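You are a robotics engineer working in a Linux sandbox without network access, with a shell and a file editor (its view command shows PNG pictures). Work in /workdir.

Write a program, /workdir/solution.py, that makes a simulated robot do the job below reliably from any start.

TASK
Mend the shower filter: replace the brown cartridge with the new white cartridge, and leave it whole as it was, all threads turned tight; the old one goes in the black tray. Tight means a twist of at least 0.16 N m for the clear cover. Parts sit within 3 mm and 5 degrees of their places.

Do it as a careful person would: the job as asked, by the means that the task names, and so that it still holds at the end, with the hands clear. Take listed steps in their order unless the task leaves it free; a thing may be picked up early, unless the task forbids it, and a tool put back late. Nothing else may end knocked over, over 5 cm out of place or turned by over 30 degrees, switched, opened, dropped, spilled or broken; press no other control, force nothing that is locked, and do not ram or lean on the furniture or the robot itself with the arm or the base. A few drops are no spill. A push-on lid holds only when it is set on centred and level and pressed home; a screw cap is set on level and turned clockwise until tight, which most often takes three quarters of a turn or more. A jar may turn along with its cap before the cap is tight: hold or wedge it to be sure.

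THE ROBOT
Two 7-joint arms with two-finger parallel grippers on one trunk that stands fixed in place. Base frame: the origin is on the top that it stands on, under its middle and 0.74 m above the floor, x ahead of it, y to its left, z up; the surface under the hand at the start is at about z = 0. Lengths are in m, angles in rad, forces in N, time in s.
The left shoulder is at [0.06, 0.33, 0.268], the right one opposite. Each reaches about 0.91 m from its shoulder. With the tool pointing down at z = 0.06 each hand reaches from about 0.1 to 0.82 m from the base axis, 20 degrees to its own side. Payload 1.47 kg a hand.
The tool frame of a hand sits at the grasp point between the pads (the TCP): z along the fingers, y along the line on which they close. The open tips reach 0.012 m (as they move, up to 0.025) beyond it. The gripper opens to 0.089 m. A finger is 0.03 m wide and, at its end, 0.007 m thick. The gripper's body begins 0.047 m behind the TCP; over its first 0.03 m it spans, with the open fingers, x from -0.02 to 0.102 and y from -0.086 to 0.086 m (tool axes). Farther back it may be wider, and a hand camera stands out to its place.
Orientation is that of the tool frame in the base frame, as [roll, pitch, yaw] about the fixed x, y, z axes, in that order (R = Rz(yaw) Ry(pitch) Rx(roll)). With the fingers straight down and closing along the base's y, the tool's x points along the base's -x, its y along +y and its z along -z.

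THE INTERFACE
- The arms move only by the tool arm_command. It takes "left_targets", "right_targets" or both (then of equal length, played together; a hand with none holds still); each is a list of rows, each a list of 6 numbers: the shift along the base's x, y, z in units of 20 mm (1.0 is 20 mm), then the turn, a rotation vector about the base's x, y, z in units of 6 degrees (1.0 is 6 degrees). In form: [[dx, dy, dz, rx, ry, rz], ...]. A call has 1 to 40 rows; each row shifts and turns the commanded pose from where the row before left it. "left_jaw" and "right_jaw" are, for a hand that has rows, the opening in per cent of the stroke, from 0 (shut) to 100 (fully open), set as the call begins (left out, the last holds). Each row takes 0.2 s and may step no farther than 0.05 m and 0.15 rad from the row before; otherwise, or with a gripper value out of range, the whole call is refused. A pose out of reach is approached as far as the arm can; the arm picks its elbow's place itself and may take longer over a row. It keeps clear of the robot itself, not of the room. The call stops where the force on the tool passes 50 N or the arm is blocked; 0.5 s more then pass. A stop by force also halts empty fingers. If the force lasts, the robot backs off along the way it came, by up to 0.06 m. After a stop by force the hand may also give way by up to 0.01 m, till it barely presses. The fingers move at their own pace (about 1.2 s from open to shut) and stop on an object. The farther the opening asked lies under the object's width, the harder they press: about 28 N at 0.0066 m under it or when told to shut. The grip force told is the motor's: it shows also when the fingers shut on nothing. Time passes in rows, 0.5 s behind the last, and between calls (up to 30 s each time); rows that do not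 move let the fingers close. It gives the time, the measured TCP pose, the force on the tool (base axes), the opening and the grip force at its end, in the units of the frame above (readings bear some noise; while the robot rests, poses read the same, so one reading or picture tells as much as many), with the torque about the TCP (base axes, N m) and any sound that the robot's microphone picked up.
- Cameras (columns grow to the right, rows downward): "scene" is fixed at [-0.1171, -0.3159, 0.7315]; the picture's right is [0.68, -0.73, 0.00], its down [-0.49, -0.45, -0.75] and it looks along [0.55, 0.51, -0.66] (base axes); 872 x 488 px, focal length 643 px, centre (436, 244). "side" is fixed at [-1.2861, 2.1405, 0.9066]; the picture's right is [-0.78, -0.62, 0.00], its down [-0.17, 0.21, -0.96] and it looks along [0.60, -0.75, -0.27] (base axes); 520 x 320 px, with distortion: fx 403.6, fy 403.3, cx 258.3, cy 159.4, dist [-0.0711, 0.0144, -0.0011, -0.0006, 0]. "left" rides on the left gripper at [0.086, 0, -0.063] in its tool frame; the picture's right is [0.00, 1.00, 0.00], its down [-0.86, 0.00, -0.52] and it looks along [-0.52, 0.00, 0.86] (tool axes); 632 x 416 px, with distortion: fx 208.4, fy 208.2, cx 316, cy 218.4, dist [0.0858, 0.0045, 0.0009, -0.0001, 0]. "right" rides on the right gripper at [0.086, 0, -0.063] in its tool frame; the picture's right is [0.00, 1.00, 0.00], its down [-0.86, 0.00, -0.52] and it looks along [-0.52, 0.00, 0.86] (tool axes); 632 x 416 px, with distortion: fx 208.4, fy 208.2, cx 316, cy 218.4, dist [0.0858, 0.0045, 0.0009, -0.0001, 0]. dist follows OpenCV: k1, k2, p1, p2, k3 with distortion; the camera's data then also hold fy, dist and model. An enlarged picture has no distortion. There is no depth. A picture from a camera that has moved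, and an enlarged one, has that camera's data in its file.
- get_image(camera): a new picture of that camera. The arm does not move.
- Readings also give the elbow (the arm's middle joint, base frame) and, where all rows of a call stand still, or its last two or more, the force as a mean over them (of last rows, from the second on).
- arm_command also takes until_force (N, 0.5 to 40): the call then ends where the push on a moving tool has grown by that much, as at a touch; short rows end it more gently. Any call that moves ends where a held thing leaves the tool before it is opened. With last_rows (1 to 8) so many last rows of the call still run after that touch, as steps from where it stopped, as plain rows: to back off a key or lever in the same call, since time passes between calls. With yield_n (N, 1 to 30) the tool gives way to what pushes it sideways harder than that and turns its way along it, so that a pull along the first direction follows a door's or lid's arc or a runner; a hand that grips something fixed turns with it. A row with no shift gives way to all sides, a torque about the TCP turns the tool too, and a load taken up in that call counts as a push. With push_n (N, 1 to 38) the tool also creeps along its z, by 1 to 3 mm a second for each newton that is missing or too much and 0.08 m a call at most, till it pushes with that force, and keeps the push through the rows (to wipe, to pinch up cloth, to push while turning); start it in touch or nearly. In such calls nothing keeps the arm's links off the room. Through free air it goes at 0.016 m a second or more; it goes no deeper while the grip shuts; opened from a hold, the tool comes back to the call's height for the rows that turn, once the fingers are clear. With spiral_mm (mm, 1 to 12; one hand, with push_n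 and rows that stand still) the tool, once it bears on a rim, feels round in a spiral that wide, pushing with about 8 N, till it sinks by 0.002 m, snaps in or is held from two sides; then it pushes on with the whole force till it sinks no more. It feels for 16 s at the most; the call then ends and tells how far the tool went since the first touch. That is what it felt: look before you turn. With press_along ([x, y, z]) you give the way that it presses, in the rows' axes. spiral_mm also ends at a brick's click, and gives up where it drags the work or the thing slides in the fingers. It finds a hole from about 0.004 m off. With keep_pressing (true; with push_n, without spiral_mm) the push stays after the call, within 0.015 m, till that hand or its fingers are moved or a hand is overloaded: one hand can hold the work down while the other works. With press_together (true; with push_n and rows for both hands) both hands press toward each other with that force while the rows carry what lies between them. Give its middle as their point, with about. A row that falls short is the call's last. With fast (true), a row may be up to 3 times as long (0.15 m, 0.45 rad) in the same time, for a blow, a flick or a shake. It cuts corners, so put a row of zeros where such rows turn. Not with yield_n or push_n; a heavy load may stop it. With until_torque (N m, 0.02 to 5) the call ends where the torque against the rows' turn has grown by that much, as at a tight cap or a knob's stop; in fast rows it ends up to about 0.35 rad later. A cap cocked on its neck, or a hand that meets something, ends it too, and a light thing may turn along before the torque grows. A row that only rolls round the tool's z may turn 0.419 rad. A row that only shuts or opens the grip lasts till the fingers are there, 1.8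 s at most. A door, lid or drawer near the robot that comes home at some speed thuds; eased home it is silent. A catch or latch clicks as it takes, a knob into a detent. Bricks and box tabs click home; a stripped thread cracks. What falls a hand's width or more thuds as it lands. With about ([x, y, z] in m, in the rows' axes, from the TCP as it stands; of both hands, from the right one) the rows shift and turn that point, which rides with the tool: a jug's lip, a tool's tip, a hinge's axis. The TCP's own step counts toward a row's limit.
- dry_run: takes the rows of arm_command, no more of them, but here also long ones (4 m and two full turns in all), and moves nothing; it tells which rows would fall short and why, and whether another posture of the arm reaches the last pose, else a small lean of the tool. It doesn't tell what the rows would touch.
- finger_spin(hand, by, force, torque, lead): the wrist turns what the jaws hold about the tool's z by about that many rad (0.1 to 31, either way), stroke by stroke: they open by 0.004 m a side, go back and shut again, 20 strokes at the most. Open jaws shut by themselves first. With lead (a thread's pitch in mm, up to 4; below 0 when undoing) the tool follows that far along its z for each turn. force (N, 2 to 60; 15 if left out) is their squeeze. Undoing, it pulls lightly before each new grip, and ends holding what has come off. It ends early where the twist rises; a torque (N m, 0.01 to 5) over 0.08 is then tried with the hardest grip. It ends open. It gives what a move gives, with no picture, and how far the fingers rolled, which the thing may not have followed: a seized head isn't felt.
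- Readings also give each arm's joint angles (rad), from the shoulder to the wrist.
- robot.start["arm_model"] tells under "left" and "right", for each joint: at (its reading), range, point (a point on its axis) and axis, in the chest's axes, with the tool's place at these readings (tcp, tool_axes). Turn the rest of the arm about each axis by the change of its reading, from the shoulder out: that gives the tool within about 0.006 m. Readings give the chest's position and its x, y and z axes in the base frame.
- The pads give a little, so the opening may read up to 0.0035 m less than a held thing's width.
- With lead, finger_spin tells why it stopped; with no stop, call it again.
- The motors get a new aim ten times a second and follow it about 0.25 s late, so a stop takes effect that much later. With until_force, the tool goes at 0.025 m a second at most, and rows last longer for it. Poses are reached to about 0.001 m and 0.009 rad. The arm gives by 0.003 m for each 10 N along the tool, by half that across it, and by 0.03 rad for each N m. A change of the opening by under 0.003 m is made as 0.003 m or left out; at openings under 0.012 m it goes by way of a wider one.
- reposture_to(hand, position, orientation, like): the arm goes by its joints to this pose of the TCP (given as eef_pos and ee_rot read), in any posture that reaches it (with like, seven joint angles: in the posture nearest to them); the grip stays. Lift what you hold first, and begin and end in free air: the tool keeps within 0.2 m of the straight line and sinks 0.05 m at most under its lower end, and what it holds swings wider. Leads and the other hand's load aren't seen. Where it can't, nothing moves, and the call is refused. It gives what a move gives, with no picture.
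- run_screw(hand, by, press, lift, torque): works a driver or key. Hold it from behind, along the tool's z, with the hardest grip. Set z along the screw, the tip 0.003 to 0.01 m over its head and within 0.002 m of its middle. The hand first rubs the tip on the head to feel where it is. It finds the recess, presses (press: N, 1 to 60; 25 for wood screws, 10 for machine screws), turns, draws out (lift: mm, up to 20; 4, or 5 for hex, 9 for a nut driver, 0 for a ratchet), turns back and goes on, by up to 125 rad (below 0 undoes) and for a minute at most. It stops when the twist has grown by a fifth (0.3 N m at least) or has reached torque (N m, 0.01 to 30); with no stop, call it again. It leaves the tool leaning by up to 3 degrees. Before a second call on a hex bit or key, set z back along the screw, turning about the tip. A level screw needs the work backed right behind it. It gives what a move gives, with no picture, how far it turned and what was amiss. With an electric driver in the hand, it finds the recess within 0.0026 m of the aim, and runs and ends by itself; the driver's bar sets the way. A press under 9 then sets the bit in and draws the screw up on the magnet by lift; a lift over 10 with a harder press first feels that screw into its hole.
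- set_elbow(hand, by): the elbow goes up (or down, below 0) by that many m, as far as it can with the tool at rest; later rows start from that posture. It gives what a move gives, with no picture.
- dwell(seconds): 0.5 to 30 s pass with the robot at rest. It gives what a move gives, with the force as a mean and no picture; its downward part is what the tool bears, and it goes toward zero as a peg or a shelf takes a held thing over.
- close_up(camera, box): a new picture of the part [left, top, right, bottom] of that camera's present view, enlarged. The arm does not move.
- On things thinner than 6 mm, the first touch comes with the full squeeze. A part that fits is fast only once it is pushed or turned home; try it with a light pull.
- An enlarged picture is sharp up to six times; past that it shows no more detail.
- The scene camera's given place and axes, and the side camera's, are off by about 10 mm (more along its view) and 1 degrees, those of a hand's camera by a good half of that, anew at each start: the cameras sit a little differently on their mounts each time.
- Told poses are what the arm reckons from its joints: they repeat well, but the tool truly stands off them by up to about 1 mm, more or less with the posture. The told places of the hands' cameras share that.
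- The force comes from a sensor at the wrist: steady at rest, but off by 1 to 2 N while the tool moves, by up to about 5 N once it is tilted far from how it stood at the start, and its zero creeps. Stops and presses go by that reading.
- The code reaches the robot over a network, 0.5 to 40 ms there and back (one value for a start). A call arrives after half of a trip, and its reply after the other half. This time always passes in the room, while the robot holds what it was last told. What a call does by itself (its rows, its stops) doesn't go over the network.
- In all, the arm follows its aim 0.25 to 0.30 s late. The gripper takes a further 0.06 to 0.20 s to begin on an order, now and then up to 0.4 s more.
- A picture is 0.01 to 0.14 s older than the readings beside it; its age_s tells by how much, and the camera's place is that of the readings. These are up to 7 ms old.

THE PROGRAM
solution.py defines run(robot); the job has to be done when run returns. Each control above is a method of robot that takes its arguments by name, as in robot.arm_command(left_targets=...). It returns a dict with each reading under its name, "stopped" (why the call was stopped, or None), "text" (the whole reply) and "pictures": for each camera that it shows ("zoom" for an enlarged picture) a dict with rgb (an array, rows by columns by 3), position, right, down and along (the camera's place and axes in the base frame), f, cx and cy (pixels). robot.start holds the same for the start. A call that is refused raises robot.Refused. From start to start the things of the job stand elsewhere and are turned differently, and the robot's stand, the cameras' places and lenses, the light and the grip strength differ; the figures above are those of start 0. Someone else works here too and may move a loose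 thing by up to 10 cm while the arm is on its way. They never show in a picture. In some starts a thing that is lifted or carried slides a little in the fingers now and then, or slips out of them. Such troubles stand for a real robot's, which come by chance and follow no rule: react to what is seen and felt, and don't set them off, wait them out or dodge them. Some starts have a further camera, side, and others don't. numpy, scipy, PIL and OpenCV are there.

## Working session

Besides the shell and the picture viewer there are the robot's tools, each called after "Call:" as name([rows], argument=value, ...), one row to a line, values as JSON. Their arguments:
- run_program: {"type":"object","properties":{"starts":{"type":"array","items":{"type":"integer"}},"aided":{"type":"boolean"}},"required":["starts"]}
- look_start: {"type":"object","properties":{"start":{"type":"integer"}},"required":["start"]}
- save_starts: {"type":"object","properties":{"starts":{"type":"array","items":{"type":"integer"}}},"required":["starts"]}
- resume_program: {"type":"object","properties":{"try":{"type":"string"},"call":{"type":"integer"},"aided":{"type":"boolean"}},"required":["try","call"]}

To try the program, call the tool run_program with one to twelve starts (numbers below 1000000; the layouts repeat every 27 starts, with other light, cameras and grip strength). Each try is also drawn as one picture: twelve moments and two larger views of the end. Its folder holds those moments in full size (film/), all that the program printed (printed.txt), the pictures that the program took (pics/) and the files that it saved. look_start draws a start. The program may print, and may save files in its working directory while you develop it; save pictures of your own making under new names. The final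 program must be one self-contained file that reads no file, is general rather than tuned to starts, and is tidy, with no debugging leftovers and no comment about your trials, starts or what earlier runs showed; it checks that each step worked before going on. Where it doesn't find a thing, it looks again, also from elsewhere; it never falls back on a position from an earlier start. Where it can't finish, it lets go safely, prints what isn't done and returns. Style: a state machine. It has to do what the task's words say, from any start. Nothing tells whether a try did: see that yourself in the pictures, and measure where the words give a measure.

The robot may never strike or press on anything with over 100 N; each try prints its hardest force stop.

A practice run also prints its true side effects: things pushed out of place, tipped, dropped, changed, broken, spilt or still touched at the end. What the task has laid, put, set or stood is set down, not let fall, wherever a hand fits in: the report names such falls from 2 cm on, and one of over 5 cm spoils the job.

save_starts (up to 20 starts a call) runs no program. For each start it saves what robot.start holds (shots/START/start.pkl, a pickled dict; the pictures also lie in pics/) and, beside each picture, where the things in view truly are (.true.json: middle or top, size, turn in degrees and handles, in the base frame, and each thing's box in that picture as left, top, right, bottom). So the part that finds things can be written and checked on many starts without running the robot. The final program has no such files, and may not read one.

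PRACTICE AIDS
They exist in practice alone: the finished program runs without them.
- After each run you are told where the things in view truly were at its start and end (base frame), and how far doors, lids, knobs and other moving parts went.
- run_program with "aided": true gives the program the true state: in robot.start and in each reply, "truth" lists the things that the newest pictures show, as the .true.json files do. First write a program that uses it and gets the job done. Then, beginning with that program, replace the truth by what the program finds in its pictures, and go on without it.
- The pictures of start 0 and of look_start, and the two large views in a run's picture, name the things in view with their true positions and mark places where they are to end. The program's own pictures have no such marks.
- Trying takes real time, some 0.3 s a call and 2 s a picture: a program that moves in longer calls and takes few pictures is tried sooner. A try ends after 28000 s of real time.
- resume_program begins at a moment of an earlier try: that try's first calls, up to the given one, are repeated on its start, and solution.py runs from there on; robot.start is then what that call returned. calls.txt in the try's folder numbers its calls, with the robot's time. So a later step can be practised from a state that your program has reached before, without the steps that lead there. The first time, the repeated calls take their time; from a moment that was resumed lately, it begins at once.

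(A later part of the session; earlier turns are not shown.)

View /workdir/dev/m.png

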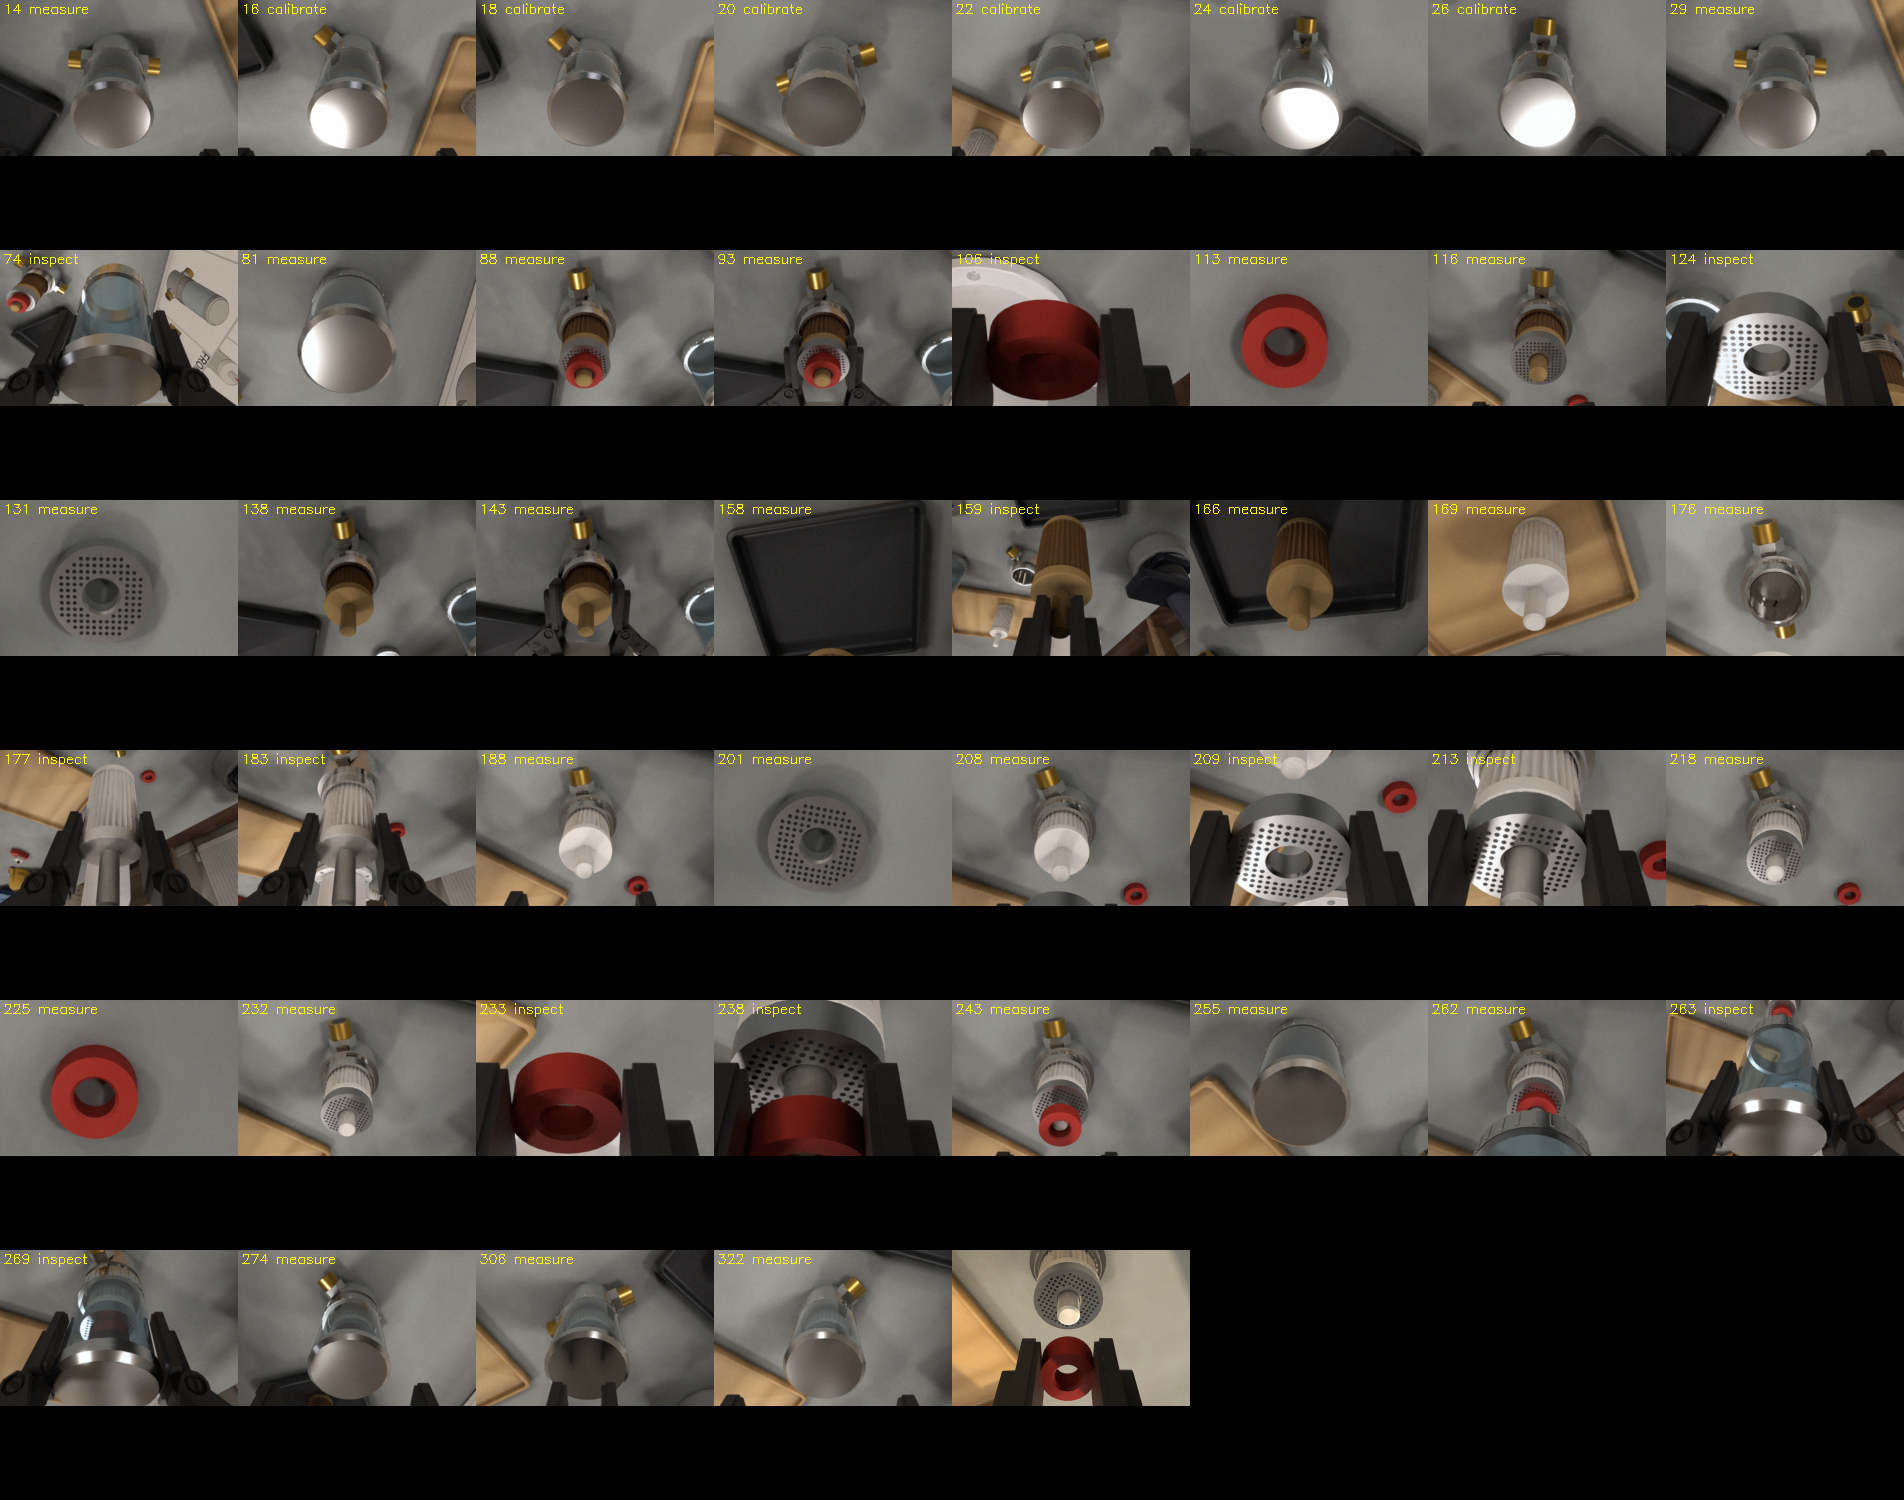

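```bash
cd /workdir/dev; ls; wc -l src/*; cat src/p1.py
```

```text
a1.py
a2.py
build.sh
common.py
ed.py
f1.txt
f2.txt
fake.py
fakeall.sh
g1.py
lg.sh
lib0.py
m.png
m0.png
m1.png
m2.png
mont.py
rec.py
src
st.sh
t1.py
   55 src/debug.py
  513 src/p1.py
  560 src/p3.py
   39 src/stub.py
 1167 total
"""Replace the cartridge of a shower filter with a two-armed robot.

The filter is a stack: body, cartridge (push fit), sieve (loose), seal (push
fit) and a screwed cover.  One hand, the worker, handles the parts from above;
the other, the helper, holds the filter down while the push fits are pulled.
Things are found by matching their outlines in the hand cameras' pictures.
The job itself is the state machine in class Job.
"""
from collections import Counter
from dataclasses import dataclass, field
from enum import Enum, auto
from itertools import product

import cv2
import numpy as np
from scipy.spatial.transform import Rotation

X, Y, Z = np.eye(3)
DEG = np.pi / 180


class Stuck(Exception):
    """A step cannot be carried out."""


class NoWay(Stuck):
    """An arm has no clear posture or path for a move."""


class Lost(Stuck):
    """A thing is not where it was last known to be."""

    def __init__(self, thing, how):
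        super().__init__(f"the {thing.kind} {how}")
        self.thing = thing


# ---------------------------------------------------------------- geometry

def turn(axis, angle):
    """Rotation matrices about a unit axis, one for each angle."""
    cross = np.cross(np.eye(3), axis)
    angle = np.asarray(angle, float)[..., None, None]
    return np.eye(3) + np.sin(angle) * cross + (1 - np.cos(angle)) * (cross @ cross)


def apply(rotation, vector):
    return (rotation @ np.asarray(vector)[..., None])[..., 0]


def inverse(rotation):
    return np.swapaxes(rotation, -1, -2)


def norm(vector):
    return np.linalg.norm(vector, axis=-1)


def unit(vector):
    return vector / np.maximum(norm(vector), 1e-12)[..., None]


def wrap(angle):
    return (angle + np.pi) % (2 * np.pi) - np.pi


def at_height(point, z):
    return np.array([point[0], point[1], z])


def hand_axes(heading, lean=0.0):
    """Tool axes with the fingers down, leaning toward where the camera looks."""
    return turn(Z, heading) @ turn(Y, -lean) @ np.diag([-1.0, 1.0, -1.0])


def tip_reach(opening):
    """How far the finger tips stand beyond the TCP; they swing on 55 mm links."""
    return np.sqrt(0.055 ** 2 - ((opening - 0.017) / 2) ** 2) - 0.0296


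# ------------------------------------------------------------------ things

@dataclass(frozen=True)
class Part:
    radius: float
    height: float
    seat: float        # height of its underside in the whole filter
    mouth: float       # height at which it meets the part that takes it
    grip_at: float     # height of the finger tips over its underside
    grip_width: float


OLD, NEW, SIEVE, SEAL, COVER = "brown cartridge", "white cartridge", "sieve", "seal", "cover"
BODY, SCRAP, SPARES, LEAFLET = "filter", "black tray", "spares tray", "leaflet"
PARTS = {
    OLD: Part(0.020, 0.097, 0.012, 0.047, 0.076, 0.0115),
    NEW: Part(0.020, 0.097, 0.012, 0.047, 0.046, 0.040),
    SIEVE: Part(0.020, 0.010, 0.082, 0.109, 0.0015, 0.040),
    SEAL: Part(0.0135, 0.010, 0.092, 0.109, 0.0015, 0.027),
    COVER: Part(0.029, 0.085, 0.035, 0.109, 0.042, 0.058),
}
TRAYS = {SCRAP: (0.065, 0.080, 0.022), SPARES: (0.105, 0.1125, 0.016)}  # half sides, height
TRAY_FLOOR, TRAY_WALL = 0.005, 0.008
DRUM = 0.070  # height of a cartridge without its stem
SHEET_HALF, SHEET_FOOT, SHEET_TOP = 0.21, np.array([0, -0.0965, 0.002]), np.array([0, 0.045, 0.265])


@dataclass
class Thing:
    kind: str
    foot: np.ndarray  # the middle of its underside
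    axes: np.ndarray = field(default_factory=lambda: np.eye(3))

    @property
    def middle(self):
        return self.foot + self.axes[:, 2] * (PARTS[self.kind].height / 2 if self.kind in PARTS else 0)

    @property
    def tilt(self):
        return np.arccos(np.clip(self.axes[2, 2], -1, 1))

    @property
    def yaw(self):
        return np.arctan2(self.axes[1, 0], self.axes[0, 0])

    def moved(self, shift, rotation=np.eye(3), about=0.0):
        return Thing(self.kind, rotation @ (self.foot - about) + about + shift, rotation @ self.axes)

    def covers(self, point, margin=0.0):
        """Whether a point lies over this tray."""
        return (np.abs((point - self.foot) @ self.axes)[:2] < np.array(TRAYS[self.kind][:2]) + margin).all()

    def corners(self):
        """Points round what the thing stands on."""
        a, b = TRAYS.get(self.kind, (SHEET_HALF, -SHEET_FOOT[1]) if self.kind == LEAFLET else (0.02, 0.02))[:2]
        return [self.foot + self.axes @ (x, y, 0) for x, y in product((-a, a), (-b, b))]

    def solids(self):
        """Boxes (three half sizes) and cylinders (two), with middle and axes."""
        square = np.eye(3)
        if self.kind in PARTS:
            part = PARTS[self.kind]
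            return [((part.radius, part.height / 2), Z * part.height / 2, square)]
        if self.kind == BODY:
            return [((0.029, 0.0235), Z * 0.0235, square), ((0.049, 0.013, 0.016), Z * 0.016, square)]
        if self.kind in TRAYS:
            a, b, h = TRAYS[self.kind]
            w = TRAY_WALL / 2
            return ([((a, b, TRAY_FLOOR), np.zeros(3), square)]
                    + [((w, b, h), X * s * (a - w), square) for s in (-1, 1)]
                    + [((a, w, h), Y * s * (b - w), square) for s in (-1, 1)])
        slope = SHEET_TOP - SHEET_FOOT
        return [((SHEET_HALF, norm(slope) / 2, 0.006), SHEET_FOOT + slope / 2,
                 turn(X, np.arctan2(slope[2], slope[1]))),
                ((SHEET_HALF, 0.05, 0.15), Y * 0.045, square)]

    def distance(self, points):
        """Signed distance of points from the thing's surface."""
        local = (points - self.foot) @ self.axes
        nearest = np.inf
        for half, middle, axes in self.solids():
            p = np.abs((local - middle) @ axes)
            if len(half) == 2:
                p = np.stack([norm(p[..., :2]), p[..., 2]], -1)
            out = p - half
            nearest = np.minimum(nearest, norm(np.maximum(out, 0)) + np.minimum(out.max(-1), 0))
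        return nearest


# -------------------------------------------------------------------- arms

STROKE = 0.0888
GIVE = 0.0003  # m per N along the tool
# Balls that cover the right arm with all joints at zero: link, x, y, z from the shoulder, radius.
LINK_BALLS = np.array([
    (0, 0, 0, -.22, .06), (0, 0, 0, -.16, .055), (0, 0, 0, -.11, .055),
    (1, 0, .02, -.07, .06), (1, 0, .075, -.04, .055), (1, 0, .07, 0, .06),
    (2, 0, -.01, 0, .065), (2, 0, 0, .07, .06), (2, 0, 0, .13, .06),
    (3, 0, 0, .18, .06), (3, .03, .03, .24, .055), (3, .0525, .025, .293, .055),
    (3, .0525, -.03, .293, .055), (4, .0525, -.07, .293, .058), (4, .015, -.08, .35, .05),
    (4, -.025, -.07, .41, .055), (4, -.025, -.01, .41, .055), (4, -.025, 0, .46, .05),
    (5, -.025, 0, .51, .05), (5, -.025, -.05, .57, .045), (5, -.025, -.062, .6355, .048),
    (6, -.025, -.02, .6355, .047), (6, -.025, .028, .6355, .047), (6, -.065, .018, .6355, .047),
    (6, -.101, 0, .625, .043), (6, -.101, 0, .668, .042)])
# Balls that cover the gripper's body, the box on its back and the camera, in tool axes.
HAND_BALLS = np.array([
    (0, 0, -.172, .044), (0, .012, -.13, .038), (0, -.012, -.13, .038),
    (0, .022, -.095, .033), (0, -.022, -.095, .033),
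    (0, .03, -.066, .025), (0, 0, -.066, .025), (0, -.03, -.066, .025),
    (-.042, .007, -.093, .018), (-.042, -.007, -.093, .018), (-.042, 0, -.11, .02),
    (.06, 0, -.11, .013), (.094, 0, -.083, .021)])
MAST_BALLS = np.array([(.01, 0, .03, .06)] + [(.02 - .27 * z, 0, z, .04) for z in np.arange(.08, .7, .05)])


class Arm:
    """Kinematics, readings and plain moves of one arm."""

    def __init__(self, robot, side, readings):
        self.robot, self.side, self.readings = robot, side, readings
        model = robot.start["arm_model"][side]
        chest = np.array(robot.start["chest position"])
        self.limits = np.array(model["range"])
        self.pivots, self.spindles = np.array(model["point"]) + chest, unit(np.array(model["axis"]))
        frames = self.frames(-np.array(model["at"]))
        self.pivots = np.array([r @ p + t for (r, t), p in zip(frames, self.pivots)])
        self.spindles = np.round([r @ a for (r, _), a in zip(frames, self.spindles)])
        rotation, shift = frames[7]
        self.zero_tcp = rotation @ (model["tcp"] + chest) + shift
        self.zero_axes = np.round(rotation @ np.array(model["tool_axes"]).T)
        self.shoulder = self.pivots[0]
        self.sense = self.spindles[0, 2]  # the arms are mirror images
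        self.outward = np.sign(self.shoulder[1])
        self.load = None          # the held part, as a Thing in tool axes
        self.mount = np.zeros(6)  # correction of the camera's told place and axes
        self.calibrated = False

    # Kinematics, each for any array of postures.

    def frames(self, q):
        rotation, shift = turn(Z, 0 * q[..., 0]), 0 * q[..., :3]
        frames = [(rotation, shift)]
        for i, (pivot, spindle) in enumerate(zip(self.pivots, self.spindles)):
            step = turn(spindle, q[..., i])
            shift = shift + apply(rotation, pivot - step @ pivot)
            rotation = rotation @ step
            frames.append((rotation, shift))
        return frames

    def pose_at(self, q):
        rotation, shift = self.frames(q)[7]
        return rotation @ self.zero_tcp + shift, rotation @ self.zero_axes

    def postures(self, tcp, axes, roll):
        """The four postures that give a tool pose with the last joint at roll; NaN for none."""
        upper, fore = self.pivots[3] - self.shoulder, self.pivots[5] - self.pivots[3]
        wrist = axes @ self.zero_axes.T @ turn(Z, -self.sense * roll)
        span = tcp - wrist @ (self.zero_tcp - self.pivots[5]) - self.shoulder
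        with np.errstate(invalid="ignore", divide="ignore"):
            bend = np.arccos((norm(span) ** 2 - upper @ upper - fore @ fore) / (2 * norm(upper) * norm(fore)))
            q4 = bend + np.arctan2(upper[0], upper[2]) - np.arctan2(fore[0], fore[2])
            chord, line, hinge = unit(upper + turn(Y, q4) @ fore), unit(span), wrist[..., 1]
            slant = q4 - np.arctan2(chord[..., 0], chord[..., 2])
            along = (hinge * line).sum(-1)
            across = hinge - along[..., None] * line
            cosine = (-along / np.tan(slant) / norm(across))[..., None]
            sine = np.sqrt(1 - cosine ** 2)
        flat = np.stack([chord, np.cross(Y, chord), np.broadcast_to(Y, chord.shape)], -2)
        found = []
        for elbow, flip in product((-1, 1), repeat=2):
            normal = cosine * unit(across) + elbow * sine * np.cross(line, unit(across))
            ball = np.stack([line, normal, np.cross(line, normal)], -1) @ flat
            rest = inverse(ball @ turn(Y, q4)) @ wrist
            found.append(np.stack([
                self.sense * np.arctan2(flip * ball[..., 1, 2], flip * ball[..., 0, 2]),
                flip * np.arccos(np.clip(ball[..., 2, 2], -1, 1)),
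                self.sense * np.arctan2(flip * ball[..., 2, 1], -flip * ball[..., 2, 0]),
                q4,
                self.sense * np.arctan2(-rest[..., 0, 1], rest[..., 1, 1]),
                np.arctan2(-rest[..., 2, 0], rest[..., 2, 2]),
                np.broadcast_to(wrap(roll), q4.shape)], -1))
        return np.array(found)

    def easy_roll(self, tcp, axes):
        """The last joint's angle that turns the wrist toward the shoulder."""
        back = apply(self.zero_axes @ inverse(axes), self.shoulder - tcp)
        return -self.sense * np.arctan2(back[..., 1], back[..., 0])

    def balls(self, q, opening=None):
        """Middles, radii and links of the balls round the arm; fingers and load are link 8."""
        opening = self.opening if opening is None else opening
        tip, half = tip_reach(opening), opening / 2
        knuckles = [(0, s * (half + out), z, radius) for s in (-1, 1) for out, z, radius in
                    ((0.034, 2 * tip - 0.092, 0.013), (0.012, tip - 0.05, 0.016))]
        fingers = [(x, s * (half + 0.004), tip - back, 0.007) for s, x, back in
                   product((-1, 1), (-0.009, 0.009), (0.007, 0.025))]
        if self.load:
            part = PARTS[self.load.kind]
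            end = min(part.radius, part.height / 2)
            fingers += [(*(self.load.foot + self.load.axes[:, 2] * h), part.radius)
                        for h in np.linspace(end, part.height - end, 3)]
        hand = np.vstack([HAND_BALLS, knuckles, fingers])
        middles = np.vstack([LINK_BALLS[:, 1:4] * (1, -self.outward, 1) + self.shoulder,
                             hand[:, :3] @ self.zero_axes.T + self.zero_tcp])
        links = np.r_[LINK_BALLS[:, 0], [7] * (len(hand) - len(fingers)), [8] * len(fingers)]
        placed = [middles[np.minimum(links, 7) == i] @ inverse(rotation) + shift[..., None, :]
                  for i, (rotation, shift) in enumerate(self.frames(q))]
        return np.concatenate(placed, -2), np.r_[LINK_BALLS[:, 4], hand[:, 3]], links

    # Readings.

    def read(self, name):
        return np.array(self.readings[f"{self.side}_{name}"], float)

    tcp = property(lambda self: self.read("eef_pos"))
    axes = property(lambda self: Rotation.from_euler("xyz", self.read("ee_rot")).as_matrix())
    heading = property(lambda self: np.arctan2(-self.axes[0, 1], self.axes[1, 1]))
    joints = property(lambda self: self.read("joint angles"))
    opening = property(lambda self: float(self.read("grip_width")))
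    push = property(lambda self: self.read("force")[2])
    twist = property(lambda self: self.read("moment")[2])

    def carried(self):
        """The held part in base axes."""
        return Thing(self.load.kind, self.tcp + self.axes @ self.load.foot, self.axes @ self.load.axes)

    def take(self, thing):
        self.load = Thing(thing.kind, (thing.foot - self.tcp) @ self.axes, self.axes.T @ thing.axes)

    # Moves.

    def call(self, control, **arguments):
        reply = getattr(self.robot, control)(**arguments)
        self.readings.update(reply)
        if self.load and self.opening < 0.005:
            lost, self.load = self.carried(), None
            raise Lost(lost, "slipped from the fingers")
        return reply

    def rows(self, steps, **options):
        """Play steps (shift in m, turn in rad); tell whether they ran to their end."""
        options[f"{self.side}_targets"] = (np.array(steps) / np.repeat([0.02, 6 * DEG], 3)).tolist()
        return not self.call("arm_command", **options)["stopped"]

    def rest(self, rows=2, **options):
        self.rows(np.zeros((rows, 6)), **options)

    def jaw(self, opening):
        self.rest(1, **{f"{self.side}_jaw": float(np.clip(100 * opening / STROKE, 0, 100))})

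    def grip(self, width, name, softly=False):
        self.jaw(width - 0.0025 if softly else 0.0)
        if abs(self.opening - width) > 0.0045 or self.read("finger_force") < 2:
            raise Stuck(f"the {self.side} hand has no proper grip on the {name}")

    def glide(self, tcp, axes=None, pace=0.02, **options):
        """Move in a straight line, by pace in each row."""
        swing = np.zeros(3) if axes is None else Rotation.from_matrix(axes @ self.axes.T).as_rotvec()
        count = int(np.clip(np.ceil(max(norm(tcp - self.tcp) / pace, norm(swing) / 0.12)), 1, 40))
        return self.rows([np.r_[tcp - self.tcp, swing] / count] * count, **options)

    def rise(self, by, pace=0.02):
        self.glide(self.tcp + Z * by, pace=pace)

    def settle(self, tcp, axes, within=0.002):
        """Reach a pose in free air."""
        for _ in range(3):
            if norm((tcp - self.tcp) * (1, 1, 0.3)) < within and np.abs(axes - self.axes).max() < 0.01:
                break
            self.glide(tcp, axes, pace=0.01)

    def feel(self, tcp, force=4.0, axes=None, pace=0.004):
        """Move until the pose is reached or something holds the tool; tell which."""
        for _ in range(4):
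            before = self.tcp
            if self.glide(tcp, axes, pace, until_force=force):
                return norm(tcp - self.tcp) < 0.003 + GIVE * force
            if norm(self.tcp - before) < 0.001:
                break
        return False

    def spin(self, angle, pace=0.4, **options):
        """Turn the upright tool counterclockwise as seen from above."""
        count = max(1, int(np.ceil(abs(angle) / pace)))
        return self.rows([np.r_[0, 0, 0, Z * angle / count]] * count, **options)

    def bear(self, height, force):
        """Push straight down to a height or a force, in steps that undo the arm's sideways give."""
        start, axes, sunk = self.tcp, self.axes, 0.0
        for _ in range(40):
            before = self.tcp[2]
            if before < height + 0.0005 or self.push > force:
                break
            self.glide(at_height(start, max(before - min(sunk, 0.002), height) - 0.0015), axes, pace=0.002)
            sunk = before - self.tcp[2]

    def ease(self):
        """Take back the downward push that the arm's give has stored."""
        start, axes = self.tcp, self.axes
        for _ in range(8):
            if self.push < 4:
                break
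            self.glide(at_height(start, self.tcp[2] + GIVE * min(1.2 * self.push, 10)), axes)


# ---------------------------------------------------------------- planning

@dataclass
class Plan:
    cost: float
    option: int
    poses: list
    postures: np.ndarray


class Planner:
    """Chooses postures and joint paths that keep the arms off the things and each other."""

    def __init__(self, arms, things):
        self.arms, self.things = arms, things
        self.random = np.random.default_rng(0)

    def other(self, arm):
        return next(a for a in self.arms if a is not arm)

    def clearance(self, arm, q, opening=None, touching=(), other_q=None):
        """The narrowest gap for each posture; the gripper may meet the things in touching."""
        middles, radii, links = arm.balls(q, opening)
        gaps = middles[..., 2] - radii
        if touching:
            gaps[..., links == 8] = 1.0
        if LEAFLET not in self.things:  # the tallest thing may stand anywhere
            gaps[..., links >= 4] -= SHEET_TOP[2]
        for name, thing in self.things.items():
            points = middles
            if touching and thing.kind in TRAYS:  # fingers may go down to a tray's floor
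                points = middles.copy()
                points[..., links == 8, 2] = np.maximum(points[..., links == 8, 2], radii[links == 8] + 0.016)
            gap = thing.distance(points) - radii
            if name in touching:
                gap[..., links >= 7] = 1.0
            gaps = np.minimum(gaps, gap)
        least = gaps[..., links >= 2].min(-1)

        def between(mine, theirs, their_radii):
            a = middles[..., mine, :]
            square = (a * a).sum(-1)[..., None] + (theirs * theirs).sum(-1)[..., None, :] - 2 * a @ inverse(theirs)
            return (np.sqrt(np.abs(square)) - radii[mine, None] - their_radii).min((-1, -2))

        other = self.other(arm)
        theirs, their_radii, _ = other.balls(other.joints if other_q is None else other_q)
        trunk = links <= 2
        return np.min([least, between(links >= 2, theirs, their_radii) - 0.008,
                       between(links >= 2, MAST_BALLS[:, :3], MAST_BALLS[:, 3]) - 0.008,
                       between(links >= 6, middles[..., trunk, :], radii[trunk])], 0)

    def plans(self, arm, options, rolls=np.arange(-180, 180, 30) * DEG, bias=0.0, gap=0.003, **context):
        """Clear postures, best first, for options that each are a short run of tool poses."""
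        tcp = np.array([[pose[0] for pose in option] for option in options])
        axes = np.array([[pose[1] for pose in option] for option in options])
        roll = arm.easy_roll(tcp[:, :1], axes[:, :1]) + np.array(rolls)[:, None, None]
        q = arm.postures(tcp, axes, roll)
        first, twin = q[..., :1, :], q[[1, 0, 3, 2]]
        q = np.where((norm(twin - first) < norm(q - first))[..., None], twin, q).reshape(-1, tcp.shape[1], 7)
        option = np.arange(len(q)) % len(options)
        slack = np.minimum(q - arm.limits[:, 0], arm.limits[:, 1] - q).min((1, 2))
        change = np.ptp(q, axis=1).max(-1)
        keep = (slack > 0.08) & (change < 1.0) & (q[..., 3].min(1) > 0.7) & (q[..., 5].min(1) > 0.15)
        q, option, slack, change = q[keep], option[keep], slack[keep], change[keep]
        if not len(q):
            return []
        gaps = self.clearance(arm, q, **context).min(1)
        rotation, shift = arm.frames(q[:, -1])[3]
        elbow = (rotation @ arm.pivots[3] + shift)[:, 2]
        cost = (0.06 / np.clip(gaps, 0.001, 0.04) + 0.1 / np.minimum(slack, 0.5) + change - 4 * elbow
                + 0.5 * np.abs(q[:, 0, 2]) + 0.8 * np.abs(q[:, 0, 4]) + 0.15 * norm(q[:, 0] - arm.joints)
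                + np.broadcast_to(bias, len(options))[option])
        return [Plan(cost[i], option[i], options[option[i]], q[i]) for i in np.argsort(cost) if gaps[i] > gap]

    def raised(self, arm, q, by):
        """The posture near q with the tool that much higher, or q if there is none."""
        tcp, axes = arm.pose_at(q)
        near = arm.postures(tcp + Z * by, axes, q[6] + np.linspace(-0.3, 0.3, 13)).reshape(-1, 7)
        near = near[((near > arm.limits[:, 0] + 0.05) & (near < arm.limits[:, 1] - 0.05)).all(1)]
        return near[np.argmin(norm(near - q))] if len(near) else q

    def route(self, arm, goal):
        """Postures that lead to the goal by clear straight lines of the joints, or None."""
        start = arm.joints
        ends = np.array([start, goal])
        end_gaps, end_tcps = self.clearance(arm, ends), arm.pose_at(ends)[0]

        def clear(stops):
            q = np.vstack([np.linspace(a, b, 3 + int(norm(b - a) / 0.06)) for a, b in zip([start] + stops, stops)])
            wanted = (end_gaps - 0.003 + 0.1 * norm(arm.pose_at(q)[0][:, None] - end_tcps)).min(1)
            return (self.clearance(arm, q) > np.minimum(wanted, 0.022)).all()

        lifts = [[]] + [[self.raised(arm, q, by) for q in which] for by in (0.05, 0.11, 0.2)
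                        for which in ([start], [goal], [start, goal])]
        for stops in lifts:
            if clear(stops + [goal]):
                return stops + [goal]
        first, last = self.raised(arm, start, 0.11), self.raised(arm, goal, 0.11)
        for spread in np.linspace(0.1, 1.0, 150):
            via = (first + last) / 2 + self.random.normal(0, spread, 7)
            via = np.clip(via, arm.limits[:, 0] + 0.1, arm.limits[:, 1] - 0.1)
            for stops in ([via, goal], [first, via, last, goal]):
                if clear(stops):
                    return stops
        return None

    def travel(self, arm, plans):
        """Take the arm to the first posture of the best plan that it can get to."""
        for plan in plans[:8]:
            stops = self.route(arm, plan.postures[0])
            try:
                if stops and all(self.swing(arm, q) for q in stops):
                    return plan
            except arm.robot.Refused:
                continue
        raise NoWay(f"the {arm.side} arm has no clear way")

    def swing(self, arm, goal):
        """Follow a straight line of the joints, in pieces so short that the robot keeps to it."""
        line = arm.pose_at(np.linspace(arm.joints, goal, 12))[0]
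        bulge = norm(line - np.linspace(line[0], line[-1], 12)).max()
        if bulge > 0.12 or line[:, 2].min() < line[[0, -1], 2].min() - 0.03:
            return self.swing(arm, (arm.joints + goal) / 2) and self.swing(arm, goal)
        tcp, axes = arm.pose_at(goal)
        if np.abs(goal - arm.joints).max() > 0.01:
            arm.call("reposture_to", hand=arm.side, position=tcp.tolist(), like=goal.tolist(),
                     orientation=Rotation.from_matrix(axes).as_euler("xyz").tolist())
        return norm(arm.tcp - tcp) < 0.01 and np.abs(goal - arm.joints).max() < 0.5
```

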